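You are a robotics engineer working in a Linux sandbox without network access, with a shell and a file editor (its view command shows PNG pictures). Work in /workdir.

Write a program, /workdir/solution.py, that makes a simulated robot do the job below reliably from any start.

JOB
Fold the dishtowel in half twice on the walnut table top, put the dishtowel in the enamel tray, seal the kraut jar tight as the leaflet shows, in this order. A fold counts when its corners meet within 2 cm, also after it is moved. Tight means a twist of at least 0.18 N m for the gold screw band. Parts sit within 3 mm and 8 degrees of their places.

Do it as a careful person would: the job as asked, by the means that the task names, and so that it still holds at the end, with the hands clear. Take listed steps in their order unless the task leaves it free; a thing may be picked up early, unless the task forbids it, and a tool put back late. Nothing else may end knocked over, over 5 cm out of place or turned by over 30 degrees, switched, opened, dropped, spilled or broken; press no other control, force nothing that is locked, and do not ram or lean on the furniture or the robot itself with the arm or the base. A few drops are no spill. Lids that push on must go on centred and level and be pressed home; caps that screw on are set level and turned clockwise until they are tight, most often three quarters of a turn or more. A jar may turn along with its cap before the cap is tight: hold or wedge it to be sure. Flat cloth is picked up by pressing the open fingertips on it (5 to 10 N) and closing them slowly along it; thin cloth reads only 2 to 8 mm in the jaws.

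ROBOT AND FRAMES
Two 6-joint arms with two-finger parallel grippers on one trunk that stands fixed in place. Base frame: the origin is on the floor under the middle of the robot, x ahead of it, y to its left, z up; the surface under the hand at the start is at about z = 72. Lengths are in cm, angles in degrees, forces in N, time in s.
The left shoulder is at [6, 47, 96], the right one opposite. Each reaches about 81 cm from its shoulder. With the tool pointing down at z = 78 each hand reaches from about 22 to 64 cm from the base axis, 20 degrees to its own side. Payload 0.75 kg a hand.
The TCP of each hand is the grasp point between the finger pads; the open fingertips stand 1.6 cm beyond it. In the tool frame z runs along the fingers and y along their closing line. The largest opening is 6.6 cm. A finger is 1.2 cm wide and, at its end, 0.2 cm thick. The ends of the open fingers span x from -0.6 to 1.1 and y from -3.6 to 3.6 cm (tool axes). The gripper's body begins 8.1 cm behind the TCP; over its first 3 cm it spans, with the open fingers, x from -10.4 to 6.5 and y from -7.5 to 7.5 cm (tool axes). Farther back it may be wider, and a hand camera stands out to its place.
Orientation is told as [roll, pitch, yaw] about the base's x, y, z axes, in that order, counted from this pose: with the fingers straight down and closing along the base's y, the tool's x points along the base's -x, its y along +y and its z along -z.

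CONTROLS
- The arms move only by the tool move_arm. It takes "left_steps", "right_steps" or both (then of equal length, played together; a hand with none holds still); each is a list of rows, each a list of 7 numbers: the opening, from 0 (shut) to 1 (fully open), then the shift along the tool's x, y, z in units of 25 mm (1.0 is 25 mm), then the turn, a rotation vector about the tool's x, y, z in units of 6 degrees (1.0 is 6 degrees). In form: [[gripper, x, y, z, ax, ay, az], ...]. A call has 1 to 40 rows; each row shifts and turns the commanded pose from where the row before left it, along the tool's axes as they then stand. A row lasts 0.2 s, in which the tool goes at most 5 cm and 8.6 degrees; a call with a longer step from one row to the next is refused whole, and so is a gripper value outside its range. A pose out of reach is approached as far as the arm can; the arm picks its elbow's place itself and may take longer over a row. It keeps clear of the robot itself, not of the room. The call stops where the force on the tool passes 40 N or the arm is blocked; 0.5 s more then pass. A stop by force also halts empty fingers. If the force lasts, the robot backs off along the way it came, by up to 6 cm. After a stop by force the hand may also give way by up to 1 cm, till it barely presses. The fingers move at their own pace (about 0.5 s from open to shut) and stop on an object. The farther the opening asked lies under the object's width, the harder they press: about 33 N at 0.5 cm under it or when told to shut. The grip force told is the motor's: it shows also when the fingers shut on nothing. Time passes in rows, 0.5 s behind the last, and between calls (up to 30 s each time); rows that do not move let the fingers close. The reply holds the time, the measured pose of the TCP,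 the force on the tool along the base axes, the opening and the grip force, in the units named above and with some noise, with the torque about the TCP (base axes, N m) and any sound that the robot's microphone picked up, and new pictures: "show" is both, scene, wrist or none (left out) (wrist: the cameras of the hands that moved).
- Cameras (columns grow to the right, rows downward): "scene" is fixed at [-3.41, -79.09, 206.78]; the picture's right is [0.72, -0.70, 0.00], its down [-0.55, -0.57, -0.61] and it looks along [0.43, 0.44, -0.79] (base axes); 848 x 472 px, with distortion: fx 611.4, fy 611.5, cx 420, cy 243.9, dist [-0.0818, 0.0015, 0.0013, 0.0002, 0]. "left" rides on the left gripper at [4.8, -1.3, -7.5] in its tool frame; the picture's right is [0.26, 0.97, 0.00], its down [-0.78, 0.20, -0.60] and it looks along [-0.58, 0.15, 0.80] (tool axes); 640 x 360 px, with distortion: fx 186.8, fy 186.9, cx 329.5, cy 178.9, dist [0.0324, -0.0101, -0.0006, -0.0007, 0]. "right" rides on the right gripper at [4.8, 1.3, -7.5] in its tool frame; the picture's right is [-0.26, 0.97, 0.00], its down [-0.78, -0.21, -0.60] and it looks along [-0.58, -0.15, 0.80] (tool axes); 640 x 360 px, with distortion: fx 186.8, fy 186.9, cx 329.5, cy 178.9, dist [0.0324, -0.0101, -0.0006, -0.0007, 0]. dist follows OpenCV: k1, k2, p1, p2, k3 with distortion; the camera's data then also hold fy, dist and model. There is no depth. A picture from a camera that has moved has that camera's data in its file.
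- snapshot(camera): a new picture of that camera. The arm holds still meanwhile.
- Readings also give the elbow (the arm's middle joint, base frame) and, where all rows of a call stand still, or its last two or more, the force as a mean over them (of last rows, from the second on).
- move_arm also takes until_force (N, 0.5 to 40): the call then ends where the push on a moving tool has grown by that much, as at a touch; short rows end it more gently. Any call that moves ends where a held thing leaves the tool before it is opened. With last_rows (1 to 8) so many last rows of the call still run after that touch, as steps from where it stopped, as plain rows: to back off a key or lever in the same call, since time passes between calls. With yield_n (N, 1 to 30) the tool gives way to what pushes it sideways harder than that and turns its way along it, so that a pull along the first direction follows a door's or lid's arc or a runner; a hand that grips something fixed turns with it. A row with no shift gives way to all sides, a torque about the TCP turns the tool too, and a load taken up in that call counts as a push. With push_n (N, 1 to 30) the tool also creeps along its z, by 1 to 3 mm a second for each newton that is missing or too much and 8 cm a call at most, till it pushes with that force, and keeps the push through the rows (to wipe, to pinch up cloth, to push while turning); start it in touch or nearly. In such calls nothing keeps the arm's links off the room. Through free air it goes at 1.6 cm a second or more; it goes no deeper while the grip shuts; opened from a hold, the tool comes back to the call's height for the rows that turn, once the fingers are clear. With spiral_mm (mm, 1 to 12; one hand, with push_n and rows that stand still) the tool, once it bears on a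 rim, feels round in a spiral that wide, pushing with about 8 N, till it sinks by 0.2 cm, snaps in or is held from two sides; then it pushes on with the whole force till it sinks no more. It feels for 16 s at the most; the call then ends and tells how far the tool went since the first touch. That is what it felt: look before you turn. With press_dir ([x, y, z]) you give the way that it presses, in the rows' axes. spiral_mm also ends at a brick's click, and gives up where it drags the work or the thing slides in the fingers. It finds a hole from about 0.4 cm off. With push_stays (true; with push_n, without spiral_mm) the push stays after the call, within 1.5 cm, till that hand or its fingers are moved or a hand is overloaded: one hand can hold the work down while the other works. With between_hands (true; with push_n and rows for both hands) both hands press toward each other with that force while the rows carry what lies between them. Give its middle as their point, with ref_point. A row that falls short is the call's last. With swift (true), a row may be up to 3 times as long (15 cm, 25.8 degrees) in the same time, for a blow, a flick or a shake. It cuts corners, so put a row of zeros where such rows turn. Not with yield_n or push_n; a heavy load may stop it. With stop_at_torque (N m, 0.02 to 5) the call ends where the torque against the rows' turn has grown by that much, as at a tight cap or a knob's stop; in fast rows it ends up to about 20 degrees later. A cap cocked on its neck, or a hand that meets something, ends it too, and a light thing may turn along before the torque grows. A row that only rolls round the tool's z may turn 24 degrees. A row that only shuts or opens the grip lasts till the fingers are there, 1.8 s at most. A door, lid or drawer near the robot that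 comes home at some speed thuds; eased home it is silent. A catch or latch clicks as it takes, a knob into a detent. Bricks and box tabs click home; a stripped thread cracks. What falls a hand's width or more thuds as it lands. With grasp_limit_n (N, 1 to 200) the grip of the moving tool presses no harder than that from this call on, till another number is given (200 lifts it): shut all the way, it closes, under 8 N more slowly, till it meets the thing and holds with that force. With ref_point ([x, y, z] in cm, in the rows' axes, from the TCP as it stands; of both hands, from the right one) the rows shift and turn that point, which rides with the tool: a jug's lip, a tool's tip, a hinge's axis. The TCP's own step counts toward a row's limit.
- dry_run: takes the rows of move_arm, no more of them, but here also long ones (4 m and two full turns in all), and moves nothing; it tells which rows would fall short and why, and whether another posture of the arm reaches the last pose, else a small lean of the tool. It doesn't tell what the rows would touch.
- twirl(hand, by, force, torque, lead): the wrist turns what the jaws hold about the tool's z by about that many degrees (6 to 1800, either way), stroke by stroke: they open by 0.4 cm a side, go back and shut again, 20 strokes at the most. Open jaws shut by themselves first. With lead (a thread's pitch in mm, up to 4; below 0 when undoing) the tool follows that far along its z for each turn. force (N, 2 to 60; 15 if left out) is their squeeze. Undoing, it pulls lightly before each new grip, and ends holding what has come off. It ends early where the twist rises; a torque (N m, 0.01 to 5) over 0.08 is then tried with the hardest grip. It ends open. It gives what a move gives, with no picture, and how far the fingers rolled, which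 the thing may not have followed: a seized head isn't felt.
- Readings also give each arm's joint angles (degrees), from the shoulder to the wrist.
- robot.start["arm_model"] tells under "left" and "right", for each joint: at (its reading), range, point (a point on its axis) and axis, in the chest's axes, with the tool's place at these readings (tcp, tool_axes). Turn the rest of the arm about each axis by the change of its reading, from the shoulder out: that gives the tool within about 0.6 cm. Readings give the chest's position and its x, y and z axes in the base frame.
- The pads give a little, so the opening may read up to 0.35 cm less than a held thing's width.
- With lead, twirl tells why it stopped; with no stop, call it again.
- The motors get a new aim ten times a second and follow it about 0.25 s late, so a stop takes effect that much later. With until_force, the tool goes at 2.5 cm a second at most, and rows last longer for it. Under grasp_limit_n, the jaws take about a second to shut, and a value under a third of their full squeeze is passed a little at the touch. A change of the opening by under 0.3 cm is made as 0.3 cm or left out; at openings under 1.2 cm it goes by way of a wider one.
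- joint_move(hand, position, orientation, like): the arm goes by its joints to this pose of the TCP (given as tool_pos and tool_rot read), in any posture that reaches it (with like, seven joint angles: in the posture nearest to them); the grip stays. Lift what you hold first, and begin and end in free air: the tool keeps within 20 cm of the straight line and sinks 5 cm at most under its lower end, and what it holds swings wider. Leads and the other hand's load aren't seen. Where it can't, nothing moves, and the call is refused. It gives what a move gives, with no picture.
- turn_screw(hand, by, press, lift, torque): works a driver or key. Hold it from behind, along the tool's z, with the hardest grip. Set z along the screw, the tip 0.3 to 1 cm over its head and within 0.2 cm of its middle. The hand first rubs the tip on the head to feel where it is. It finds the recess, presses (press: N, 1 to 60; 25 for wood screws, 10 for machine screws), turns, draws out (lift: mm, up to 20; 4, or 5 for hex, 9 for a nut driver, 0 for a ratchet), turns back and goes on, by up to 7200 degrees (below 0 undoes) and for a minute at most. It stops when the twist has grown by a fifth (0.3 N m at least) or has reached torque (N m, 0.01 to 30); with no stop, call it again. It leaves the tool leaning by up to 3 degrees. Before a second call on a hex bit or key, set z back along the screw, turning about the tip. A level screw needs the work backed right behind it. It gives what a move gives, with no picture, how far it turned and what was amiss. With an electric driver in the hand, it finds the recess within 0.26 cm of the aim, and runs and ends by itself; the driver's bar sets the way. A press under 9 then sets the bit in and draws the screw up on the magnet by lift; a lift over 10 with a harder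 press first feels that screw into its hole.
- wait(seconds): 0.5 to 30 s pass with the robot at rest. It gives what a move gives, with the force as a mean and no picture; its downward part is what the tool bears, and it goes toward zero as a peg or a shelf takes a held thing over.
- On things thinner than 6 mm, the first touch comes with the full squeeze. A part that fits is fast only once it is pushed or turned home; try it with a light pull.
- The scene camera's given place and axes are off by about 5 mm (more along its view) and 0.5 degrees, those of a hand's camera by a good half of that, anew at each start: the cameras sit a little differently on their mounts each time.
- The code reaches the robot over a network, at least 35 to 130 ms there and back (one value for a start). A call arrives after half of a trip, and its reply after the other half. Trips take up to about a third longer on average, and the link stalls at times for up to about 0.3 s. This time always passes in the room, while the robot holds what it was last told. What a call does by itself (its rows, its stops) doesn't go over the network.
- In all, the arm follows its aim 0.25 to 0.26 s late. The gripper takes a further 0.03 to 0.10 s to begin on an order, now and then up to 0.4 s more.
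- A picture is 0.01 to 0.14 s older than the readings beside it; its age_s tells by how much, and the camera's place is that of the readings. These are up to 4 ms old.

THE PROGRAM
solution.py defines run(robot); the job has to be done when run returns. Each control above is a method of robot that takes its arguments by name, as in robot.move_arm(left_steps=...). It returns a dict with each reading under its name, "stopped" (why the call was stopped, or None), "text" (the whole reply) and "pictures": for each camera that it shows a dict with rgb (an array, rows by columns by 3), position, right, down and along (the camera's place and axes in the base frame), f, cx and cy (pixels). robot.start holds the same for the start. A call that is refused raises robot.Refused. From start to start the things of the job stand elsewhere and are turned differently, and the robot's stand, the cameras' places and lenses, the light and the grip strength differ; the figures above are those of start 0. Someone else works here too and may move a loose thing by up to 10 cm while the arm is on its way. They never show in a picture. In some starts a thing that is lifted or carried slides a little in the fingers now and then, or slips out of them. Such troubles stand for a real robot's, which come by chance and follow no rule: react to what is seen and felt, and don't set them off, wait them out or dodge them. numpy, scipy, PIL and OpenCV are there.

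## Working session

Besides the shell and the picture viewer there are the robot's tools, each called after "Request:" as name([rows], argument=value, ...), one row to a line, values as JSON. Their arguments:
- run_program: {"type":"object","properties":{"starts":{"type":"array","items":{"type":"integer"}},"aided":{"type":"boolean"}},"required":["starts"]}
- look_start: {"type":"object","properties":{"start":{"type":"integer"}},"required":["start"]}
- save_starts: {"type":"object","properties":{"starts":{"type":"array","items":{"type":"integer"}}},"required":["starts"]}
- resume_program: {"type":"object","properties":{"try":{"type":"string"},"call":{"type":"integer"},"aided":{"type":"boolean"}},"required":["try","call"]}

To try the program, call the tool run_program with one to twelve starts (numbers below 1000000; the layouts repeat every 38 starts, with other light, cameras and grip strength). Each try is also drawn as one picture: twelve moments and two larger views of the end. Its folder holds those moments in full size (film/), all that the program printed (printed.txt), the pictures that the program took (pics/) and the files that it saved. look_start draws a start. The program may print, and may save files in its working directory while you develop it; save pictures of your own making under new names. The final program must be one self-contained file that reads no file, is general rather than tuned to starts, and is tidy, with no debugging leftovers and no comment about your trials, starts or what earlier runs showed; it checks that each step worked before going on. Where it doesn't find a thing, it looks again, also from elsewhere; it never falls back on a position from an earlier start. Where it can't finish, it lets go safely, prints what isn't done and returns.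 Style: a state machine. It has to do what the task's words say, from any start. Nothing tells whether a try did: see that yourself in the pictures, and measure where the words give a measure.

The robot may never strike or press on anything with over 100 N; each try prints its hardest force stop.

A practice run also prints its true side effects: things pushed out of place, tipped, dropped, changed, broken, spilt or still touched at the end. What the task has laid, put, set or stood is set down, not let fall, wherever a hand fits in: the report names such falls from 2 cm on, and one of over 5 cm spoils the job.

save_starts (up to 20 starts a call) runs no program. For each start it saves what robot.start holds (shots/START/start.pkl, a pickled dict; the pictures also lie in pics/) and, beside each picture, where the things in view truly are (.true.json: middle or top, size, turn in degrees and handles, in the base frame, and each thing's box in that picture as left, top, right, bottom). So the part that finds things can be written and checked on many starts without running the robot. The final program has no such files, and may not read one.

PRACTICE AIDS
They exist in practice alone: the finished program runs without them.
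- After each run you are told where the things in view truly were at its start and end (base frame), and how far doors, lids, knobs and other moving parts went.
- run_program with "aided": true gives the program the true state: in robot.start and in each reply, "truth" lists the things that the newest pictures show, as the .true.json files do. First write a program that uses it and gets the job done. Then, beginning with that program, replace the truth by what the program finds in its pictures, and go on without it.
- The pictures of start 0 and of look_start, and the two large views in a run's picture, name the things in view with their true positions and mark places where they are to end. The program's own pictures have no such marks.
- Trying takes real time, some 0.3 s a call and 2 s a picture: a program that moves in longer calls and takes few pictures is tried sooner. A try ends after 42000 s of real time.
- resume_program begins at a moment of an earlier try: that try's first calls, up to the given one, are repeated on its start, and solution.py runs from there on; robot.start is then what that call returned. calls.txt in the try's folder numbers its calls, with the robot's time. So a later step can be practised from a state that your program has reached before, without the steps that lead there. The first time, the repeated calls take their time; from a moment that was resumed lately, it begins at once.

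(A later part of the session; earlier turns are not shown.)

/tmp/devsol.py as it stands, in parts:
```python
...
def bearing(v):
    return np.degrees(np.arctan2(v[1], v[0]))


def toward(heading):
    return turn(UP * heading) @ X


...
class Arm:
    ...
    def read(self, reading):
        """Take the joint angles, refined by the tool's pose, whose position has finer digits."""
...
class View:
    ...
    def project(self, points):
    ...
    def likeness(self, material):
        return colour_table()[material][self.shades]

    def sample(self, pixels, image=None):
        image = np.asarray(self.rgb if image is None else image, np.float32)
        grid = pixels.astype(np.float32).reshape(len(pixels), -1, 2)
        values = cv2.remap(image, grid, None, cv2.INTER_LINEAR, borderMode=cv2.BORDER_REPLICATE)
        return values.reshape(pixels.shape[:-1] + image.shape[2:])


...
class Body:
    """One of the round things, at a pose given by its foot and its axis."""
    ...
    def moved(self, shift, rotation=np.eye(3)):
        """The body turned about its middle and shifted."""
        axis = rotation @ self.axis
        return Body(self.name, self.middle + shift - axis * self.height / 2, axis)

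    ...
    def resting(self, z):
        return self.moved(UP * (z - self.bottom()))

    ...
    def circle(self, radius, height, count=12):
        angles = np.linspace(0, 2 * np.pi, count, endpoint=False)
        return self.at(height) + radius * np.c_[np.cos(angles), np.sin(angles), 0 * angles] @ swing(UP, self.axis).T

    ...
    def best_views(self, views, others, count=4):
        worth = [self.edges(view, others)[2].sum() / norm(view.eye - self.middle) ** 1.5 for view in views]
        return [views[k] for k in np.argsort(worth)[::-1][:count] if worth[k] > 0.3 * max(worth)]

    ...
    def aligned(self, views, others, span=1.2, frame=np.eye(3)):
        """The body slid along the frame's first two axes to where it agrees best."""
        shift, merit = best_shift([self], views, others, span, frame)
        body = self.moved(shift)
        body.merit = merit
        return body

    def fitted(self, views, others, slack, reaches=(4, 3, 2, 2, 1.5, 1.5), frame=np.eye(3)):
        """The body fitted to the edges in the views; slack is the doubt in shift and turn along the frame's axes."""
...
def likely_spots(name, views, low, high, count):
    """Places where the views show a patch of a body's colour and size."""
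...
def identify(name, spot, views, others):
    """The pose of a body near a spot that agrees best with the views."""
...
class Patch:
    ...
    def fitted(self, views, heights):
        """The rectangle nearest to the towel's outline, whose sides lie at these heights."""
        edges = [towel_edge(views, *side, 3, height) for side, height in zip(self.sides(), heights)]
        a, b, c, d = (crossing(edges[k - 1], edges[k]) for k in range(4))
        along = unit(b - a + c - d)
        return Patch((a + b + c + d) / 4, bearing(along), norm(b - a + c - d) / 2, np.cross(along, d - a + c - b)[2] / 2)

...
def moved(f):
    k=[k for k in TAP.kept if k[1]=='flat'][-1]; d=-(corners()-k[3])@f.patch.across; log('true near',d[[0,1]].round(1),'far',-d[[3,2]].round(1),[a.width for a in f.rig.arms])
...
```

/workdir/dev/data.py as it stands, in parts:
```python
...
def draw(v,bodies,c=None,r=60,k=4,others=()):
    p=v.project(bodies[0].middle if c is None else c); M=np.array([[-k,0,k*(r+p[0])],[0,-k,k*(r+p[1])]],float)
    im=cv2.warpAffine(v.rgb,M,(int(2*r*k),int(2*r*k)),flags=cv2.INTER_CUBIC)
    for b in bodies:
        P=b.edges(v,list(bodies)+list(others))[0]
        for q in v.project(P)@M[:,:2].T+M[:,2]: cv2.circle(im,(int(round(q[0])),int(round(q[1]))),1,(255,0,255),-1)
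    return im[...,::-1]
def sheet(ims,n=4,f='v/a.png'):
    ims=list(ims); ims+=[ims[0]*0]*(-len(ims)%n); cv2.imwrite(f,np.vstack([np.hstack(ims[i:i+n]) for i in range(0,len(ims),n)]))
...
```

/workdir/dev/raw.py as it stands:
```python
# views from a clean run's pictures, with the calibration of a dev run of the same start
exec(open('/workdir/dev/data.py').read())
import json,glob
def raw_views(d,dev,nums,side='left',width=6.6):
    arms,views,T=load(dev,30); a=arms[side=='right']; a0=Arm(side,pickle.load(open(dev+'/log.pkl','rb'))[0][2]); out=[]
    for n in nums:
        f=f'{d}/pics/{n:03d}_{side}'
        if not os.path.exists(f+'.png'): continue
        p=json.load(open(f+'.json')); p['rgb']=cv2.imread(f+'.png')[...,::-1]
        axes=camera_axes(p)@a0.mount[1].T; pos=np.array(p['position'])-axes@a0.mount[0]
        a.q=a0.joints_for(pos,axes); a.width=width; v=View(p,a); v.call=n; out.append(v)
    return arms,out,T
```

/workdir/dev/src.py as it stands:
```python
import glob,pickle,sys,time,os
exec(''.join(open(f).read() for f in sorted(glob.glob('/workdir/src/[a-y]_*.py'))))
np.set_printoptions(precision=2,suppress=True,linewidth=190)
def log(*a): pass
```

```bash
cd /workdir; cat src/b_view.py | head -150; grep -n "OVERHANG\|INSET" src/h_towel.py; cat dev/z2.py; cat dev/p4.py; cat mk.sh mkfinal.sh
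```

```text
# ---------------------------------------------------------------- pictures and calibration

COLOURS = {
    "weight": (120, 140, 178), "gasket": (215, 92, 45), "lid": (222, 220, 214), "band": (190, 155, 55),
    "bung": (30, 29, 29), "chamber": (168, 200, 226), "bell": (55, 135, 72), "cap": (210, 48, 42),
    "jar": (118, 136, 104), "board": (212, 175, 118), "towel": (55, 112, 116), "wood": (104, 70, 56),
}


@functools.cache
def colour_table():
    """For every colour, the chances of the materials, each seen in shade, light and glare."""
    def tone(rgb):
        level = np.log(rgb + 14.0)
        return np.stack([(level[..., 0] - level[..., 1]) / 0.06, (level[..., 2] - level[..., 1]) / 0.05,
                         level.mean(-1) / 0.16], -1).astype(np.float32)

    cube = tone(np.indices((52, 52, 52)).reshape(3, -1).T * 5 + 2)
    table = []
    for name, colour in COLOURS.items():
        glares = {"bung": (0, 0.01, 0.03), "wood": (0, 0.02, 0.05, 0.12, 0.3, 0.7)}.get(name, (0, 0.01, 0.04, 0.12, 0.3))
        looks = [np.minimum(gain * (np.divide(colour, 255) ** 2.2 * light + glare), 1) ** (1 / 2.2) * 255
                 for gain in (0.6, 1, 1.8, 3) for light in (0.2, 0.5, 1) for glare in glares]
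        chance = sum((1 + np.sum((cube - look) ** 2, 1) / 4) ** -4 for look in tone(np.array(looks)))
        table.append(chance / len(looks) * (3 if name == "wood" else 1))
    return dict(zip(COLOURS, (table / (np.sum(table, 0) + 1e-5)).reshape(-1, 52, 52, 52).astype(np.float32)))


def camera_axes(picture):
    u, _, vt = np.linalg.svd(np.array([picture["right"], picture["down"], picture["along"]]).T)
    return u @ vt


class View:
    """A picture with the true pose of its camera."""

    def __init__(self, picture, arm=None):
        self.rgb = np.ascontiguousarray(picture["rgb"])
        self.size = np.array(self.rgb.shape[1::-1])
        self.lens = np.array([[picture["f"], 0, picture["cx"]],
                              [0, picture.get("fy", picture["f"]), picture["cy"]], [0, 0, 1.0]])
        self.distortion = np.array(picture.get("dist", np.zeros(5)), float)
        self.eye, self.axes = np.array(picture["position"], float), camera_axes(picture)
        self.arm = arm
        self.open = np.ones(self.rgb.shape[:2], np.uint8)       # where no finger is in the way
        if arm:
            self.q, self.width = arm.q.copy(), arm.width
            self.locate()

    def locate(self):
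        self.tool = self.arm.true_pose(self.q)
        self.eye, self.axes = self.arm.camera_pose(self.q)
        self.open[:] = 1
        for side in (1, -1):
            self.mask_finger(self.tool, self.width, side)

    def mask_finger(self, tool, width, side):
        corners = (FINGER_SECTIONS + Y * width / 2) * [1, side, 1] @ tool[1].T + tool[0]
        for piece in zip(corners, corners[1:]):
            self.mask(np.vstack(piece))

    def mask(self, points):
        outline = cv2.convexHull(np.clip(self.project(points), -3000, 3000).astype(np.int32))
        cv2.fillConvexPoly(self.open, outline, 0)
        cv2.polylines(self.open, [outline], True, 0, 4)

    def project(self, points):
        local = (points - self.eye) @ self.axes
        depth = np.maximum(local[..., 2], 0.1 * norm(local) + 1e-6)
        x, y = local[..., 0] / depth, local[..., 1] / depth
        k1, k2, p1, p2, k3 = self.distortion
        r = np.minimum(x * x + y * y, 4.5)
        radial = 1 + r * (k1 + r * (k2 + r * k3))
        bent = np.stack([x * radial + 2 * p1 * x * y + p2 * (r + 2 * x * x),
                         y * radial + 2 * p2 * x * y + p1 * (r + 2 * y * y)], -1)
        return bent * np.diag(self.lens)[:2] + self.lens[:2, 2]

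    def flow(self, points):
        """How the points move in the picture for a shift along each axis."""
        return (self.project(points + 0.01 * np.eye(3)[:, None]) - self.project(points)) / 0.01

    def rays(self, pixels):
        pixels = np.asarray(pixels, float)
        flat = cv2.undistortPointsIter(pixels.reshape(-1, 1, 2), self.lens, self.distortion,
                                       None, None, (3, 20, 1e-6)).reshape(pixels.shape)
        return unit(np.concatenate([flat, np.ones_like(flat[..., :1])], -1) @ self.axes.T)

    def shows(self, pixels, margin=2):
        column, row = np.moveaxis(np.clip(pixels, 0, self.size - 1).astype(int), -1, 0)
        return np.all((pixels > margin) & (pixels < self.size - 1 - margin), -1) & (self.open[row, column] > 0)

    @property
    @functools.lru_cache(10)
    def tones(self):
        """The picture with its shadows lifted, for finding edges."""
        return 255 * (cv2.GaussianBlur(self.rgb.astype(np.float32), (0, 0), 0.6) / 255) ** 0.7

    @property
    @functools.lru_cache(10)
    def slopes(self):
        """The structure tensor of the tones."""
        dx, dy = (cv2.Sobel(self.tones, -1, k, 1 - k) / 8 for k in (1, 0))
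        return np.stack([(a * b).sum(-1) for a, b in ((dx, dx), (dx, dy), (dy, dy))], -1)

    def normals(self, points, tangents):
        pixels = self.project(points)
        return pixels, unit(self.project(points + 0.01 * tangents) - pixels)[..., ::-1] * [-1, 1]

    def edginess(self, pixels, normals):
        """From 0 to 1, how clear an edge with this normal is at each pixel."""
        xx, xy, yy = np.moveaxis(self.sample(pixels, self.slopes), -1, 0)
        across = xx * normals[..., 0] ** 2 + 2 * xy * normals[..., 0] * normals[..., 1] + yy * normals[..., 1] ** 2
        strength = np.maximum(np.sqrt(np.maximum(across, 0)) - 1.5 * np.sqrt(np.maximum(xx + yy - across, 0)), 0)
        return strength / (strength + 5)

    def nearest_edges(self, pixels, normals, reach):
        """How far along its normal the nearest clear edge lies from each pixel, and its weight."""
        steps = np.arange(-reach - 1, reach + 1.01, 0.5)
        lines = pixels[:, None] + steps[:, None] * normals[:, None]
        profile = sum(self.sample(lines + side * normals[:, None, ::-1] * [-1, 1], self.tones) for side in (-1, 0, 1))
        slope = norm(profile[:, 2:] - profile[:, :-2]) / 3
        before, here, after = slope[:, :-2], slope[:, 1:-1], slope[:, 2:]
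        merit = (here > before) * (here >= after) * np.sqrt(here) * np.exp(-0.5 * (steps[2:-2] / reach) ** 2)
        best = np.arange(len(pixels)), merit.argmax(1)
        bend = np.minimum(before[best] - 2 * here[best] + after[best], -1e-6)
        offset = steps[2:-2][best[1]] + np.clip(0.25 * (before[best] - after[best]) / bend, -0.5, 0.5)
        return offset, (merit[best] > 0) * np.clip((here[best] - 2) / 15, 0, 1)

    def shades(self):
        balanced = cv2.GaussianBlur(self.rgb, (0, 0), 0.8) / self.arm.white
        return tuple(np.moveaxis(np.minimum(balanced / 5, 51).astype(np.uint8), -1, 0))

    def likeness(self, material):
        return colour_table()[material][self.shades]

    def sample(self, pixels, image=None):
        image = np.asarray(self.rgb if image is None else image, np.float32)
        grid = pixels.astype(np.float32).reshape(len(pixels), -1, 2)
        values = cv2.remap(image, grid, None, cv2.INTER_LINEAR, borderMode=cv2.BORDER_REPLICATE)
        return values.reshape(pixels.shape[:-1] + image.shape[2:])


def balance_white(arm, views):
    """The grey fingers tell the camera's colour cast."""
    pixels = np.vstack([view.rgb[view.open == 0][::7] for view in views if view.arm is arm]).astype(float)
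    pixels = pixels[(pixels.min(1) > 40) & (pixels.max(1) < 235)]
    cast = np.median(pixels / pixels[:, 1:2], 0) / [1.01, 1, 0.98]
10:INSET = 5.5                     # from the corners to where the strip's end is held
11:OVERHANG = 4.5                  # of those corners beyond the fingers
145:        self.inset = INSET
245:                    for inset, opening in ((INSET, 0), (INSET, JAWS), (BREADTH - 5, JAWS))]
409:        rig, left, right, inset = self.rig, self.left, self.right, INSET
413:        while (seen := self.corner_inset()) > OVERHANG + 0.9 and inset > 0:
414:            inset -= seen - OVERHANG
POP={}
def moved(f):
    k=[k for k in TAP.kept if k[1]=='flat'][-1]; d=-(corners()-k[3])@f.patch.across; log('true near',d[[0,1]].round(1),'far',-d[[3,2]].round(1),[a.width for a in f.rig.arms])
def corners(): return np.array(TAP.T['dishtowel']['own_corners'])
def spread():
    C=corners(); return np.round([norm(C[i]-C[j]) for i,j in((0,3),(1,2),(0,1),(3,2),(0,2),(1,3))],1)
def note(f,tag,views=None):
    p=f.patch; C=corners(); H=np.array(TAP.T['dishtowel']['corners']); m=(C[0]+C[3])/2
    TAP.kept.append((len(TAP.log)-1,tag,(p.middle,p.heading,p.length,p.breadth),C,H))
    if tag=='flat': return log(tag,'err',(p.middle-C.mean(0))[:2],round(p.heading-bearing(C[0]-C[1]+C[3]-C[2]),1),round(p.length,1),round(p.breadth,1))
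    if tag=='fitted': return log(tag,p.middle[:2],round(p.heading),round(p.length,1),round(p.breadth,1),'corners at',np.array([(C.mean(0)-p.middle)@p.along,(C.mean(0)-p.middle)@p.across]),H.tolist())
    if tag in('laid','pinned','slid','gripped','released','before','spun','raised','wall'): return log(tag,spread()[:2],' '.join(f"c{i}({(C[i]-p.middle)@p.along:+.1f},{(C[i]-p.middle)@p.across:+.1f},{C[i,2]-72:.1f})" for i in(0,3,2,1)))
    log(tag,'REL',' '.join(f"c{i}({(C[i]-m)@p.along:+.1f},{(C[i]-m)@p.across:+.1f})" for i in(0,3,2,1)),'max',spread().max(),'z',(C[[0,3,2,1],2]-72).round(1).tolist(),'top',TAP.T['dishtowel']['top_z'],'m',m[:2].round(1).tolist(),'w',TAP.rig.right.width)
def true_left(f,c,hd):
    C=corners(); t=level(C[0]+C[3])/2+.65*toward(hd); log('left corner err',round((c-t)@toward(hd),2),round((c-t)@toward(hd+90),2),'heading',round(hd,1)); return c if c.any() else t
def true_scene(scene):
    T=TAP.T; scene.near_edge=T[NAMES['table']]['top'][0]-34.5
    for k in ['jar']+PARTS:
        if t:=T.get(NAMES[k]):
            b=Body(k,np.zeros(3),turn(UP*t['yaw']*1.7)@turn(X*t['tilt']*(t['tilt']>5))@UP); scene.bodies[k]=b.moved(np.array(t['centre'])-b.middle).resting(t['foot_top_z'][0] if t['tilt']<30 else 72)
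    if t:=T.get(NAMES['board']): scene.boxes['board']=Box(at_height(t.get('centre',t.get('top')),72),(19.4,8.4,2),turn(UP*(t['yaw']+90)))

def dump_towel(job):
    rig,h=job.rig,job.handler; R=rig.right; C=corners()
    for a in rig.arms: job.free_hand(a)
    h.park(rig.left); c=np.array(TAP.T['dishtowel']['centre']); tray=h.scene.boxes['tray'].middle
    if c[1]<-24: return h.park(R)
    p=at_height(c+([-2,-14,0] if spread().max()>45 else [0,-3,0]),TABLE+.2+FINGER); p[0]=min(p[0],50); B=tool_axes(90,0)
    h.travel(R,(p+UP*3,B),6)
    for k in range(3):
        rig.move({R:[(p,B,6),(p,B,None,-UP*10)]},speed=5,free=False,still=1,may_stop=True); rig.grip([R],3,0,0); rig.move({R:[(p+UP*3,B)]},speed=6,free=False,may_stop=True)
        if R.width>.1: break
    q=np.array([min(tray[0],50),tray[1]-6,84]); rig.move({R:[(p+[0,-8,8],B),(q,B),(q+[0,-8,-2],B)]},free=False,may_stop=True); rig.grip([R],JAWS); h.park(R)
def on_trouble(job,state):
    if state==job.give_up and MODE=='full' and 'jar' in job.scene.bodies and not hasattr(job,'dumped') and TASKS[3]!=job.undone[0] and len(job.sealer.stack)==1 and job.sealer.axes is None:
        job.dumped=1; job.handler.set_aside(); dump_towel(job); job.undone=job.undone[-1:]; return job.place_jar
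    return state
_survey,_parts,_jar,_towel=Job.survey,Job.find_parts,Job.place_jar,Job.find_towel
def cached(job):
    if not os.path.exists(f'/workdir/dev/cal/{START}.v2') or START in FRESH:
        n=_survey(job); t=job.scene.boxes['tray']; pickle.dump([(a.offsets,a.sag,a.mount) for a in job.rig.arms],open('cal.pkl','wb')); return n
    job.scene.boxes=cached_calibration(job.rig)[0].boxes; job.scene.near_edge=TAP.T[NAMES['table']]['top'][0]-34.5
    return job.find_parts
def parts(job):
    if MODE!='cloth': _parts(job)
    else:
        true_scene(job.scene)
        for a in job.rig.arms: job.handler.park(a)
    if MODE=='seal': job.dumped=1; dump_towel(job); job.undone=job.undone[-1:]; return job.place_jar
    if job.views: return job.find_towel
    C=corners(); job.folder.patch=Patch(C.mean(0)+[.4,-.4,0],bearing(C[0]-C[1]+C[3]-C[2])-1,LENGTH,WIDTH)
    return job.look_for_towel if START in LOOK else job.make_room
def jar(job): return _jar(job) if MODE!='cloth' else None
Job.survey,Job.find_parts,Job.place_jar=cached,parts,jar
def experiment(tap):
    global MODE
    MODE=next((m for m,ss in MODES.items() if START in ss),'full')
    if START in PLAN: globals().update(zip(KEYS,PLAN[START])); log(PLAN[START])
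    if globals().get('RESUME'):
        job,T=Loader(open('/workdir/runs/'+RESUME,'rb')).load(); tap.T=T|tap.T; job.views=[]; job.first=RESUME.split('/')[-1].split('_',1)[1][:-4]
        tap.rig=job.rig; tap.job=job; return job.run()
    job=Job(tap); tap.rig=job.rig; tap.job=job; job.run()
MODES={'real':[30,32,51,69,49,24],'cloth':[68,70,89,107],'gasket':[3,5]}; FRESH=[30,32,51,69,49,24]; LOOK=[]; KEYS=['OVERHANG','INSET']; POP={}
PLAN={s:[3.0,4.0] for s in(68,70,89,107)}
def moved(f): pass
def jar(job):
    if START==49:
        job.handler.inspect('chamber'); log(describe(job.scene.bodies['chamber']))
Job.place_jar=jar
_p=Job.find_parts
def parts2(job):
    if MODE!='gasket': return _p(job)
    true_scene(job.scene); h,rig,arm=job.handler,job.rig,job.rig.left
    for a in rig.arms: h.park(a)
    C=corners(); job.scene.boxes['towel']=Box(C.mean(0),(30,40,0))
    b=h.inspect('gasket'); load,pose=h.grasps(b,40)[0]; h.pick(load,pose)
    spot=h.free_spots(b,b.foot)[0]; tg=Body('gasket',spot).resting(TABLE+.6); h.put_down(tg,tool_axes(bearing(spot-arm.shoulder))); rig.look(arm)
    V=[(0,2.5,14,0),(0,8,14,0),(30,8,14,0),(0,8,200,1),(30,8,200,1),(0,4,14,2),(30,4,14,2),(0,14,14,0),(30,2.5,14,0)]
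    if START==5: V=[(0,8,7,0),(20,5,14,0),(0,5,200,1),(-20,8,14,0),(20,14,25,0),(0,2,200,2),(0,5,14,0),(20,5,200,1),(0,2.5,14,0)]
    for slant,push,limit,how in V:
        t=TAP.T[NAMES['gasket']]; b=Body('gasket',at_height(np.array(t['centre']),TABLE)); job.scene.bodies['gasket']=b
        load=nominal_load('gasket',slant); pose=h.best_pose(load,b,bearing(b.middle-arm.shoulder)+30,('towel',),-3)
        if not pose: log('no pose',slant); continue
        v=h.travel(arm,raised(pose,1.6),6.5,look=True); b=b.aligned([v],[],1.2).fitted([v],[],(1,1,.08,.1,.1,.1)); pose=bringing(load,b.resting(TABLE),pose[1]); op=6.5
        if how==2: pose=pose[0]+pose[1][:,1]*2.34,pose[1]; op=2.0
        rig.move({arm:[(*raised(pose,1),op)]},speed=6,still=1); rig.move({arm:[pose]},speed=5,still=1); rig.settle([arm],.08,2); z0=arm.pose[0][2]; f0=arm.force[2]
        rig.move({arm:[(*raised(pose,-.15),None,-push*UP)]},speed=2,free=False,still=1,may_stop=True); z1=arm.pose[0][2]; f1=arm.force[2]
        if how==1: rig.grip([arm],5.7,5.3,4.9,4.6,4.6,grasp_limit_n=limit)
        else: rig.grip([arm],0,0,grasp_limit_n=limit)
        w=arm.width; z2=arm.pose[0][2]; tz=TAP.T[NAMES['gasket']]['foot_top_z']
        rig.move({arm:[pose,raised(pose,2)]},speed=4,free=False,still=1,may_stop=True); t=TAP.T[NAMES['gasket']]
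        log('TRIAL',slant,push,limit,how,'dz',round(z0-pose[0][2],2),round(z1-pose[0][2],2),round(z2-pose[0][2],2),'f',f0,f1,'w',w,arm.width,'z',tz,t['foot_top_z'],t['tilt'],'bz',round(b.foot[2]-72,2))
        rig.look(arm)
        rig.move({arm:[raised(pose,.1)]},speed=4,free=False,still=1,may_stop=True) if t['foot_top_z'][0]>72.5 else None
        rig.grip([arm],op,op); rig.move({arm:[raised(pose,2)]},speed=6,free=False,may_stop=True)
Job.find_parts=parts2
#!/bin/sh
# usage: mk.sh DEVFILE...
cd /workdir; (cat src/[a-y]_*.py; cat dev/harness.py; for f in "$@"; do cat dev/$f.py; done) > solution.py; python -c "import solution"
#!/bin/sh
# builds the clean solution.py (or the file given)
cd /workdir; out=${1:-solution.py}; cat src/[a-y]_*.py | grep -v '#DEV *$' > $out
python3 - $out <<'P'
import sys,builtins,symtable,re
src=open(sys.argv[1]).read(); g={}; exec(compile(src,'s','exec'),g)
def walk(t):
    for s in t.get_symbols():
        if s.is_global() and s.is_referenced() and s.get_name() not in g and not hasattr(builtins,s.get_name()): print('UNDEFINED',s.get_name(),t.get_name())
        if t.get_type()=='function' and s.is_local() and s.is_assigned() and not s.is_referenced() and not s.is_parameter() and s.get_name()!='_' and not any(s.get_name() in [x.get_name() for x in c.get_symbols()] for c in t.get_children()): print('UNUSED LOCAL',s.get_name(),t.get_name())
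    for c in t.get_children(): walk(c)
walk(symtable.symtable(src,'s','exec'))
for n in set(re.findall(r'def (\w+)',src))|{k for k in g if k.isupper()}:
    if len(re.findall(r'\b'+n+r'\b',src))<2 and not n.startswith('__'): print('UNUSED',n)
L=src.splitlines(); print(len(L),'lines; longest',max(map(len,L)),'; over 140:',sum(len(l)>140 for l in L), '; over 130:',sum(len(l)>130 for l in L))
P
```

```bash
cd /workdir; cat dev/data.py | head -40; sed -n 150,165p src/b_view.py; cat runs/046_start49/printed.txt | tail -30; ls runs/046_start49/pics | tail -70 | tr '\n' ' '
```

```text
exec(open('/workdir/dev/src.py').read())
NAMES=dict(weight='stoneware pickle weight',gasket='orange jar gasket',lid='white airlock lid',band='gold screw band',bung='black rubber bung',chamber='clear airlock chamber',bell='green airlock bell',cap='red airlock cap',jar='kraut jar',board='airlock parts board',tray='enamel tray',towel='dishtowel',leaflet='kraut jar leaflet',table='walnut table top')
SURVEYS={s:f'/workdir/runs/020_start{s}' for s in(0,1,2,7,9,11,15,18,20,22,29,34)}; SURVEYS.update({s:f'/workdir/runs/013_start{s}' for s in(6,8,10,13)}); SURVEYS.update({s:f'/workdir/runs/009_start{s}' for s in(3,4,5,14)})
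def load(d,upto=None,cal=None):
    L=pickle.load(open(d+'/log.pkl','rb')); s=int(d.split('start')[-1].split('_')[0]); arms=[Arm(n,L[0][2]) for n in('left','right')]
    f=d+'/cal.pkl' if os.path.exists(d+'/cal.pkl') else f'/workdir/dev/cal/{s}.pkl'
    for a,c in zip(arms,pickle.load(open(f,'rb'))): a.offsets,a.sag,a.mount=c
    views=[];T={}
    for i,e in enumerate(L[:upto]):
        r=e[2]
        for t in r.get('truth') or []: T[t['name']]=t
        if 'left_tool_pos' in r:
            for a in arms: a.read(r)
        for a in arms:
            if a.name in (r.get('pictures') or {}): v=View(r['pictures'][a.name],a); v.call=i; v.T={k:T[n] for k,n in NAMES.items() if n in T}; views.append(v)
    for a in arms:
        if any(v.arm is a for v in views): balance_white(a,views[:30])
    return arms,views,{k:T[n] for k,n in NAMES.items() if n in T}
def draw(v,bodies,c=None,r=60,k=4,others=()):
    p=v.project(bodies[0].middle if c is None else c); M=np.array([[-k,0,k*(r+p[0])],[0,-k,k*(r+p[1])]],float)
    im=cv2.warpAffine(v.rgb,M,(int(2*r*k),int(2*r*k)),flags=cv2.INTER_CUBIC)
    for b in bodies:
        P=b.edges(v,list(bodies)+list(others))[0]
        for q in v.project(P)@M[:,:2].T+M[:,2]: cv2.circle(im,(int(round(q[0])),int(round(q[1]))),1,(255,0,255),-1)
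    return im[...,::-1]
def sheet(ims,n=4,f='v/a.png'):
    ims=list(ims); ims+=[ims[0]*0]*(-len(ims)%n); cv2.imwrite(f,np.vstack([np.hstack(ims[i:i+n]) for i in range(0,len(ims),n)]))
def profile(pairs,r1,z0,z1,st=.02,others=()):
    """pairs: (body, view). mean edginess over (r,z) on the half facing the eye and the far half"""
    R=np.arange(.1,r1,st);Z=np.arange(z1,z0,-st); acc=np.zeros((2,len(Z),len(R))); n=acc*0
    for b,v in pairs:
        f=unit(np.cross(b.axis,np.cross(v.eye-b.foot,b.axis))); s=np.cross(b.axis,f)
        for th in np.arange(0,6.28,.2):
            P=b.foot+Z[:,None,None]*b.axis+R[None,:,None]*(np.cos(th)*f+np.sin(th)*s); px,nn=v.normals(P,np.cos(th)*s-np.sin(th)*f)
            ok=v.shows(px); k=int(np.cos(th)<0); e=v.edginess(px,nn); acc[k]+=np.minimum(e/(1-e),5)*ok; n[k]+=ok
    return acc/(n+1),R,Z
def show_profile(pairs,r1,z0,z1,st=.02,k=2):
    A,R,Z=profile(pairs,r1,z0,z1,st); A=A/A.max((1,2),keepdims=True); im=np.stack([A[0],(A[0]*A[1])**.5,A[1]],-1)**1.5
    im=cv2.resize((im*255).astype(np.uint8),None,fx=k,fy=k,interpolation=cv2.INTER_CUBIC)
    for ring in pairs[0][0].rings:
    cast = np.median(pixels / pixels[:, 1:2], 0) / [1.01, 1, 0.98]
    arm.white = cast / cast.max()


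def from_above(views, points, material):
    """How much the views agree that the points are of this material, and how well they are seen."""
    total, seen = np.zeros((2,) + points.shape[:-1])
    for view in views:
        pixels, reach = view.project(points), view.eye - points
        weight = view.shows(pixels) * np.maximum(unit(reach)[..., 2], 0) ** 2 * 20 / norm(reach)
        total += weight * view.sample(pixels, view.likeness(material))
        seen += weight
    return total / (seen + 1e-3), seen


def feature_tracks(views):
fetch: the chamber is no longer there
fetch: the chamber is not to be found
finish: the chamber is not on the jar
fetch: the chamber is not to be found
finish: the chamber is not on the jar
fetch: the chamber is not to be found
Not done: seal the jar
422_left.json 422_left.png 423_left.json 423_left.png 424_left.json 424_left.png 425_left.json 425_left.png 427_left.json 427_left.png 428_left.json 428_left.png 430_left.json 430_left.png 433_right.json 433_right.png 435_left.json 435_left.png 436_left.json 436_left.png 437_left.json 437_left.png 438_left.json 438_left.png 439_left.json 439_left.png 440_left.json 440_left.png 441_left.json 441_left.png 442_left.json 442_left.png 443_left.json 443_left.png 445_left.json 445_left.png 446_left.json 446_left.png 448_left.json 448_left.png 451_right.json 451_right.png 453_left.json 453_left.png 454_left.json 454_left.png 455_left.json 455_left.png 456_left.json 456_left.png 457_left.json 457_left.png 458_left.json 458_left.png 459_left.json 459_left.png 460_left.json 460_left.png 461_left.json 461_left.png 463_left.json 463_left.png 464_left.json 464_left.png 465_left.json 465_left.png 466_left.json 466_left.png 467_left.json 467_left.png 
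```

```bash
cd /workdir; sed -n 395,470p src/h_towel.py; grep -n "def pinch_way" -A32 src/h_towel.py
```

```text
        return cloth[np.argmax(cloth @ (-0.8, 1, 0)), 1]

    def get_under(self):
        """Open the right hand on the first crease so that one finger stays under it."""
        self.rig.move({self.right: [self.under_way(13.3, PINCH - 0.35, 0, 0)]}, speed=8, free=False)
        self.rig.move({self.right: [self.under_way(13.3, PINCH - 0.35, 0)]}, speed=3, free=False, still=2, may_stop=True)
        log('roll', round(angle(self.right.goal[1][:, 2], -UP))) #DEV

    def get_under_again(self):
        self.handler.travel(self.right, self.under_way(17, PINCH, 0, height=3)[:2], JAWS)
        self.rig.move({self.right: [self.under_way(inset, PINCH, 0, height=0.3) for inset in (17, 13)]}, speed=4, free=False, may_stop=True)

    def take_end(self):
        """Work the finger that is under the crease round to the strip's end, and grip there."""
        rig, left, right, inset = self.rig, self.left, self.right, INSET
        rig.move({right: [self.under_way(*ROUND_THE_CORNER[0])]}, speed=5, free=False)
        rig.move({right: [self.under_way(*step) for step in ROUND_THE_CORNER[1:]]}, speed=7, free=False)
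        rig.move({right: [self.under_way(inset + 1, 1.8, 90), self.under_way(inset, DEPTH, 90)]}, speed=5, free=False)
        while (seen := self.corner_inset()) > OVERHANG + 0.9 and inset > 0:
            inset -= seen - OVERHANG
            rig.move({right: [self.under_way(inset, DEPTH, 90)]}, speed=4, free=False, still=1)
        corner = lower_tip(right) + self.patch.across * (seen - 0.2)
        note(self, 'slid') #DEV
        rig.move({right: [self.under_way(inset, DEPTH, 90, JAWS * share) for share in (0.66, 0.33, 0)]},
                 speed=3, free=False, still=3, may_stop=True)
        if rig.stopped:
            rig.grip([right], 0, 0)
        if right.width < 0.15:
            raise Trouble("the strip's end is not in the fingers")
        self.inset = (corner - lower_tip(right)) @ self.patch.across
        rig.grip([left], 1.5, 3)
        rig.move({left: [raised(left.goal, 1.5), eased(left, raised(left.goal, 4)), eased(left, (*raised(left.goal, 8), JAWS))]}, speed=10)
        note(self, 'gripped') #DEV

    def left_end(self, end):
        """The corner at the strip's left end, as the left hand's camera finds it near a point."""
        along, across = self.patch.along, self.patch.across
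        corner = end + across * BREADTH / 2
        for distance, steep in ((22, 30), (28, 15)):
            views = [self.look_down(self.left, end - 2 * along + 3 * across, distance, steep, -70)]
            with contextlib.suppress(Trouble):
                return crossing(towel_edge(views, corner - 1.5 * along, corner - 13 * along, 4),
                                towel_edge(views, corner - 12 * across, corner - 1.5 * across, 5))
        raise Trouble("the strip's left end is not to be seen")

    def turn_over(self):
        """Drag the strip toward the right hand, then lay the held end on the other."""
        rig, arm, strip = self.rig, self.right, self.patch
        start, end = level(arm.goal[0] + FINGER * arm.goal[1][:, 2]), self.second_place(strip)[1]
        far = start + strip.along * ((end - start) @ strip.along - TRAIL)
        rig.move({arm: [tip_way(above(point, height), strip.heading - 90, roll) for point, height, roll
                        in ((start + 2 * strip.along, 6, 30), ((start + far) / 2 + 2 * strip.along, 12, 28), (far, 15, 25))]}, speed=10)
        corner = self.left_end(end)
        note(self, 'dragged'); true_left(self, corner, strip.heading) #DEV
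        self.handler.park(self.left)
        target = corner - (DEPTH - 0.2) * strip.along - (self.inset + 0.4) * strip.across
        heading = bearing(target - far)
        along, flap = toward(heading), LENGTH / 2 - DEPTH - 1
        log('landing', target, heading, self.landing_roll(target + DEPTH * along, heading)) #DEV

        def way(share):
            point = above(target - along * flap * (1 - share), 1.0 + (flap - 0.6) * (1 - share ** 1.2) ** (1 / 1.2))
            return self.rolled_way(point, heading - 90, -min(LAND_ROLL, 75 * share))

        upright = tip_way(above(target - along * (flap + 7), flap + 0.8), heading - 90, 15)
        rig.move({arm: [upright] + [way(share) for share in (0, 0.15, 0.3, 0.45)]}, speed=9)
        note(self, 'swung') #DEV
        rig.move({arm: [way(share) for share in (0.6, 0.75, 0.87, 0.95, 1)]}, speed=7, free=False, still=1, may_stop=True)
        note(self, 'landed', rig.look(arm)) #DEV
        if arm.width < 0.1:
            raise Trouble("the strip's end has slipped out")
        leaving = (0, 1, 1, 1.2), (0, 1, 1, 2.5), (DEPTH + 0.7, 1.2, 1, 2.5), (DEPTH + 1, 7, 0.5, JAWS)
        rig.move({arm: [self.rolled_way(above(target + along * out, height), heading - 90, -LAND_ROLL * share, opening)
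                        for out, height, share, opening in leaving]}, speed=5, free=False)
        self.patch = Patch(corner - 10 * along - toward(heading + 90) * BREADTH / 2, heading, LENGTH / 2, BREADTH)

293:    def pinch_way(self, arm, height, opening=TUCK):
294-        point, heading = self.holds(self.patch, 0.2)[arm]
295-        point = point + POP.get(arm.name, 0) * self.patch.across #DEV
296-        return eased(arm, tip_way(above(point, height), heading, 0, self.tipped[arm], opening))
297-
298-    def hover(self):
299-        """Bring both hands over the towel's middle line, and look where it is exactly."""
300-        self.tipped = self.tilts(self.patch)
301-        views = [self.handler.travel(arm, self.pinch_way(arm, 14)[:2], TUCK, look=True) for arm in self.rig.arms]
302-        self.patch = self.patch.placed(views)
303-        self.tipped = self.tilts(self.patch) or self.tipped
304-        note(self, 'flat') #DEV
305-
306-    def to_edge(self, views, side):
307-        """How far each hand is from an edge of the towel that is expected on a stretch."""
308-        point, along = towel_edge(views, *side, count=70)
309-        return np.array([np.cross(along, arm.pose[0] + FINGER * arm.pose[1][:, 2] - point)[2] for arm in self.rig.arms])
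310-
311-    def pinch(self):
312-        """Pinch up the towel's middle line near both its ends."""
313-        rig, way, empty = self.rig, self.pinch_way, self.rig.arms
314-        rig.move({arm: [way(arm, 6), way(arm, 3)] for arm in empty}, still=1)
315-        rig.settle(empty, 0.2, 2)
316-        for force in (13, 18, 22):
317-            rig.move({arm: [way(arm, 0.2), pressing(way(arm, 0.2), force)] for arm in empty}, speed=5, free=False, still=1, may_stop=True)
318-            rig.grip(empty, *np.linspace(TUCK, 0, 5)[1:], 0, grasp_limit_n=200)
319-            if rig.stopped:
320-                rig.grip(empty, 0, 0)
321-            rig.move({arm: [way(arm, 0.2, 0), way(arm, 1.4, 0)] for arm in empty}, speed=6, free=False, still=1, may_stop=True)
322-            if not (empty := [arm for arm in rig.arms if arm.width < 0.1]):
323-                break
324-            rig.grip(empty, TUCK, TUCK)
325-        else:
```

```bash
cd /workdir; cat > dev/t49.py <<'E'
exec(open('/workdir/dev/raw.py').read())
arms,V,T=raw_views('runs/046_start49','runs/047_start49',range(395,426))
print([v.call for v in V]); print(arms[0].white)
by={v.call:v for v in V}
for nums in ([403,404],[405,406],[407],[408],list(range(409,424))):
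    vs=[by[n] for n in nums if n in by]
    if not vs: continue
    sp=likely_spots('chamber',vs,*WHOLE_AREA,6)
    print(nums,'spots',sp.round(1).tolist())
    b=identify('chamber',np.array([32,20,74.2]),vs,[]); print('   ',b.middle.round(2),b.axis.round(2),round(b.merit,2))
    for v in vs[:2]:
        px=v.project(np.vstack([b.circle(1.0,3.3)])); print('      ',v.sample(px).mean(0).round(),{m:round(float(v.sample(px,v.likeness(m)).mean()),2) for m in('chamber','lid','weight','wood')})
sheet([draw(by[n],[identify('chamber',np.array([32,20,74.2]),[by[n]],[])],r=70,k=2.5) for n in (403,404,405,406,407,408) if n in by],3)
E
OMP_NUM_THREADS=1 python3 dev/t49.py; grep -n "" runs/046_start49/calls.txt | sed -n 400,412p | cut -c1-150
```

```text
[396, 399, 403, 404, 405, 406, 407, 408, 409, 410, 411, 412, 414, 415, 416, 417, 418, 419, 420, 421, 422, 423, 424, 425]
[0.97 1.   1.  ]
[403, 404] spots [[30.5, 18.8, 74.2], [53.2, 26.0, 74.2]]
    [31.55 18.76 73.51] [-0.88 -0.47 -0.  ] 0.26
       [237. 245. 244.] {'chamber': 0.13, 'lid': 0.28, 'weight': 0.06, 'wood': 0.29}
       [236. 249. 251.] {'chamber': 0.2, 'lid': 0.23, 'weight': 0.09, 'wood': 0.25}
[405, 406] spots [[30.5, 18.8, 74.2]]
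    [31.49 18.8  73.51] [-0.89 -0.45 -0.01] 0.41
       [219. 232. 234.] {'chamber': 0.21, 'lid': 0.23, 'weight': 0.08, 'wood': 0.25}
       [230. 244. 246.] {'chamber': 0.23, 'lid': 0.22, 'weight': 0.09, 'wood': 0.24}
[407] spots [[29.2, 17.8, 74.2]]
    [31.49 18.79 73.55] [-0.88 -0.48 -0.  ] 0.25
       [220. 237. 243.] {'chamber': 0.29, 'lid': 0.2, 'weight': 0.1, 'wood': 0.21}
[408] spots [[30.2, 18.2, 74.2], [42.0, 3.2, 74.2]]
    [31.55 18.78 73.58] [-0.88 -0.47  0.01] 0.28
       [246. 254. 255.] {'chamber': 0.14, 'lid': 0.27, 'weight': 0.06, 'wood': 0.29}
[409, 410, 411, 412, 413, 414, 415, 416, 417, 418, 419, 420, 421, 422, 423] spots [[30.5, 18.8, 74.2], [81.8, 58.8, 74.2], [21.5, 1.5, 74.2], [81.8, 64.8, 74.2]]
    [31.54 18.77 73.49] [-0.88 -0.47  0.  ] 0.3
       [236. 249. 251.] {'chamber': 0.2, 'lid': 0.23, 'weight': 0.09, 'wood': 0.25}
       [239. 252. 253.] {'chamber': 0.19, 'lid': 0.24, 'weight': 0.08, 'wood': 0.26}
400:400 847.2 s move_arm
401:401 847.2 s snapshot
402:402 849.6 s move_arm
403:403 851.9 s move_arm
404:404 852.0 s snapshot
405:405 854.1 s move_arm
406:406 857.0 s move_arm
407:407 859.4 s move_arm
408:408 861.8 s move_arm
409:409 864.2 s move_arm
410:410 867.3 s move_arm
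411:411 870.3 s move_arm
412:412 872.3 s move_arm
```

View /workdir/v/a.png

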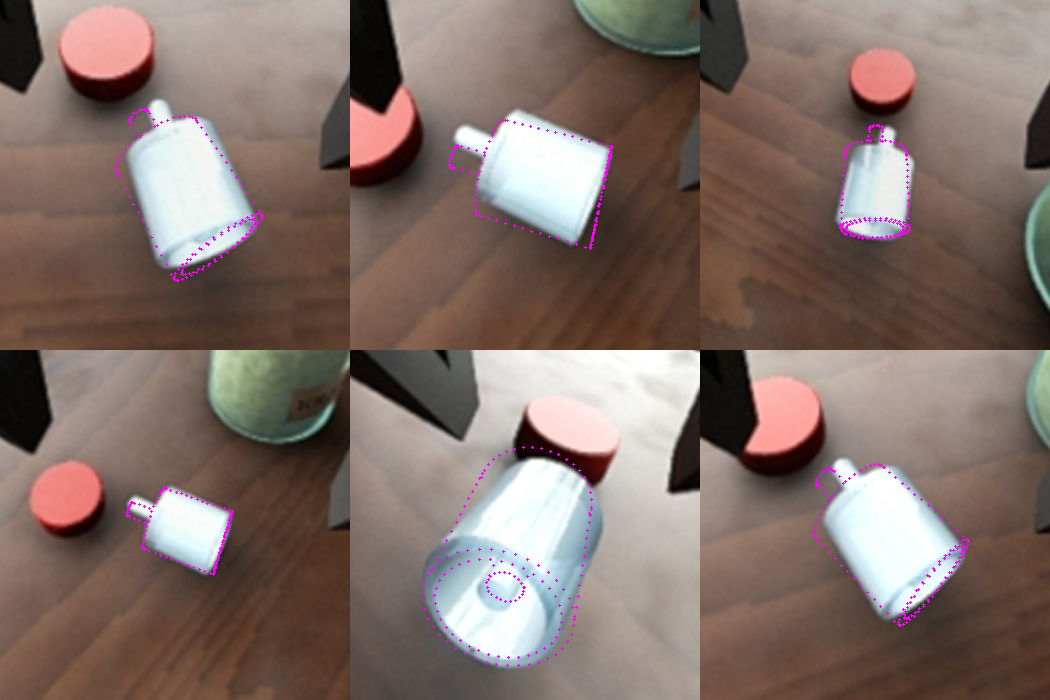

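```bash
cd /workdir; ls -la v/a.png; grep -i "chamber" runs/046_start49/*.txt | grep -v printed | head; ls runs/046_start49
```

```text
-rw-r--r-- 1 agent agent 748520 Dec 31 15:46 v/a.png
calls.txt
film
film.png
pics
printed.txt
solution.py
```

```bash
cd /workdir; cat > dev/t49.py <<'E'
exec(open('/workdir/dev/raw.py').read())
arms,V,T=raw_views('runs/046_start49','runs/047_start49',range(395,426))
by={v.call:v for v in V}
ims=[]
for nums in ([403,404],[405,406],[407],[408],list(range(409,424))):
    vs=[by[n] for n in nums if n in by]
    b0=Body('chamber',[31.5,18.8,73.6],toward(200)); vs=b0.best_views(vs,[])
    out=[]
    for hd in range(180,221,5):
        b=Body('chamber',[0,0,0],toward(hd)); b=b.moved(np.array([31.5,18.8,73.6])-b.middle).resting(TABLE).aligned(vs,[])
        f=b.fitted(vs,[],(1,1,.2,4,4,15)); out.append(f)
        print(nums[0],hd,round(b.merit,2),'->',round(bearing(f.axis)%360),round(f.lean),f.middle.round(2),round(f.merit,2))
    f=max(out,key=lambda f:f.merit); ims.append(draw(vs[0],[f],r=70,k=2.5))
sheet(ims,3)
E
OMP_NUM_THREADS=1 python3 dev/t49.py
```

```text
403 180 0.18 -> 183 92 [31.59 18.34 73.47] 0.24
403 185 0.26 -> 186 92 [31.64 18.33 73.5 ] 0.29
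403 190 0.37 -> 195 90 [31.71 18.59 73.49] 0.52
403 195 0.51 -> 197 92 [31.71 18.55 73.47] 0.56
403 200 0.5 -> 198 91 [31.71 18.57 73.5 ] 0.55
403 205 0.33 -> 201 91 [31.76 18.43 73.24] 0.48
403 210 0.25 -> 208 89 [31.51 18.75 73.47] 0.3
403 215 0.19 -> 214 91 [31.67 18.66 73.58] 0.2
403 220 0.1 -> 220 92 [31.68 18.82 73.56] 0.11
405 180 0.25 -> 183 93 [31.53 18.34 73.53] 0.32
405 185 0.33 -> 190 93 [31.53 18.41 73.59] 0.44
405 190 0.44 -> 196 92 [31.56 18.59 73.62] 0.57
405 195 0.54 -> 197 93 [31.59 18.59 73.67] 0.57
405 200 0.55 -> 197 92 [31.57 18.58 73.67] 0.58
405 205 0.47 -> 199 92 [31.61 18.57 73.57] 0.58
405 210 0.4 -> 205 91 [31.53 18.76 73.56] 0.46
405 215 0.25 -> 209 90 [31.49 18.75 73.58] 0.42
405 220 0.17 -> 216 91 [31.54 18.7  73.61] 0.23
407 180 0.25 -> 183 90 [31.72 18.18 73.51] 0.31
407 185 0.31 -> 187 89 [31.7  18.43 73.44] 0.36
407 190 0.35 -> 195 89 [31.73 18.54 73.37] 0.49
407 195 0.4 -> 196 89 [31.75 18.58 73.32] 0.5
407 200 0.34 -> 196 89 [31.78 18.62 73.26] 0.5
407 205 0.29 -> 201 88 [31.63 18.73 73.43] 0.35
407 210 0.25 -> 208 89 [31.53 18.77 73.53] 0.28
407 215 0.22 -> 216 90 [31.35 18.98 73.56] 0.22
407 220 0.2 -> 218 90 [31.44 18.94 73.5 ] 0.23
408 180 0.17 -> 183 91 [31.65 18.39 73.54] 0.22
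408 185 0.24 -> 186 92 [31.65 18.34 73.54] 0.26
408 190 0.34 -> 193 90 [31.71 18.67 73.54] 0.41
408 195 0.43 -> 196 89 [31.8  18.59 73.38] 0.5
408 200 0.44 -> 197 91 [31.74 18.58 73.4 ] 0.49
408 205 0.33 -> 204 90 [31.69 18.58 73.47] 0.38
408 210 0.29 -> 209 90 [31.52 18.74 73.46] 0.31
408 215 0.22 -> 212 90 [31.48 18.68 73.61] 0.25
408 220 0.15 -> 217 89 [31.34 18.81 73.63] 0.19
409 180 0.22 -> 182 94 [31.57 18.37 73.5 ] 0.28
409 185 0.3 -> 188 92 [31.66 18.41 73.52] 0.38
409 190 0.41 -> 196 92 [31.7  18.57 73.5 ] 0.55
409 195 0.53 -> 197 92 [31.71 18.56 73.55] 0.55
409 200 0.52 -> 198 92 [31.73 18.52 73.42] 0.56
409 205 0.38 -> 201 91 [31.7  18.58 73.4 ] 0.54
409 210 0.32 -> 207 90 [31.54 18.77 73.43] 0.37
409 215 0.21 -> 213 91 [31.59 18.62 73.42] 0.25
409 220 0.14 -> 217 90 [31.58 18.68 73.45] 0.2
```

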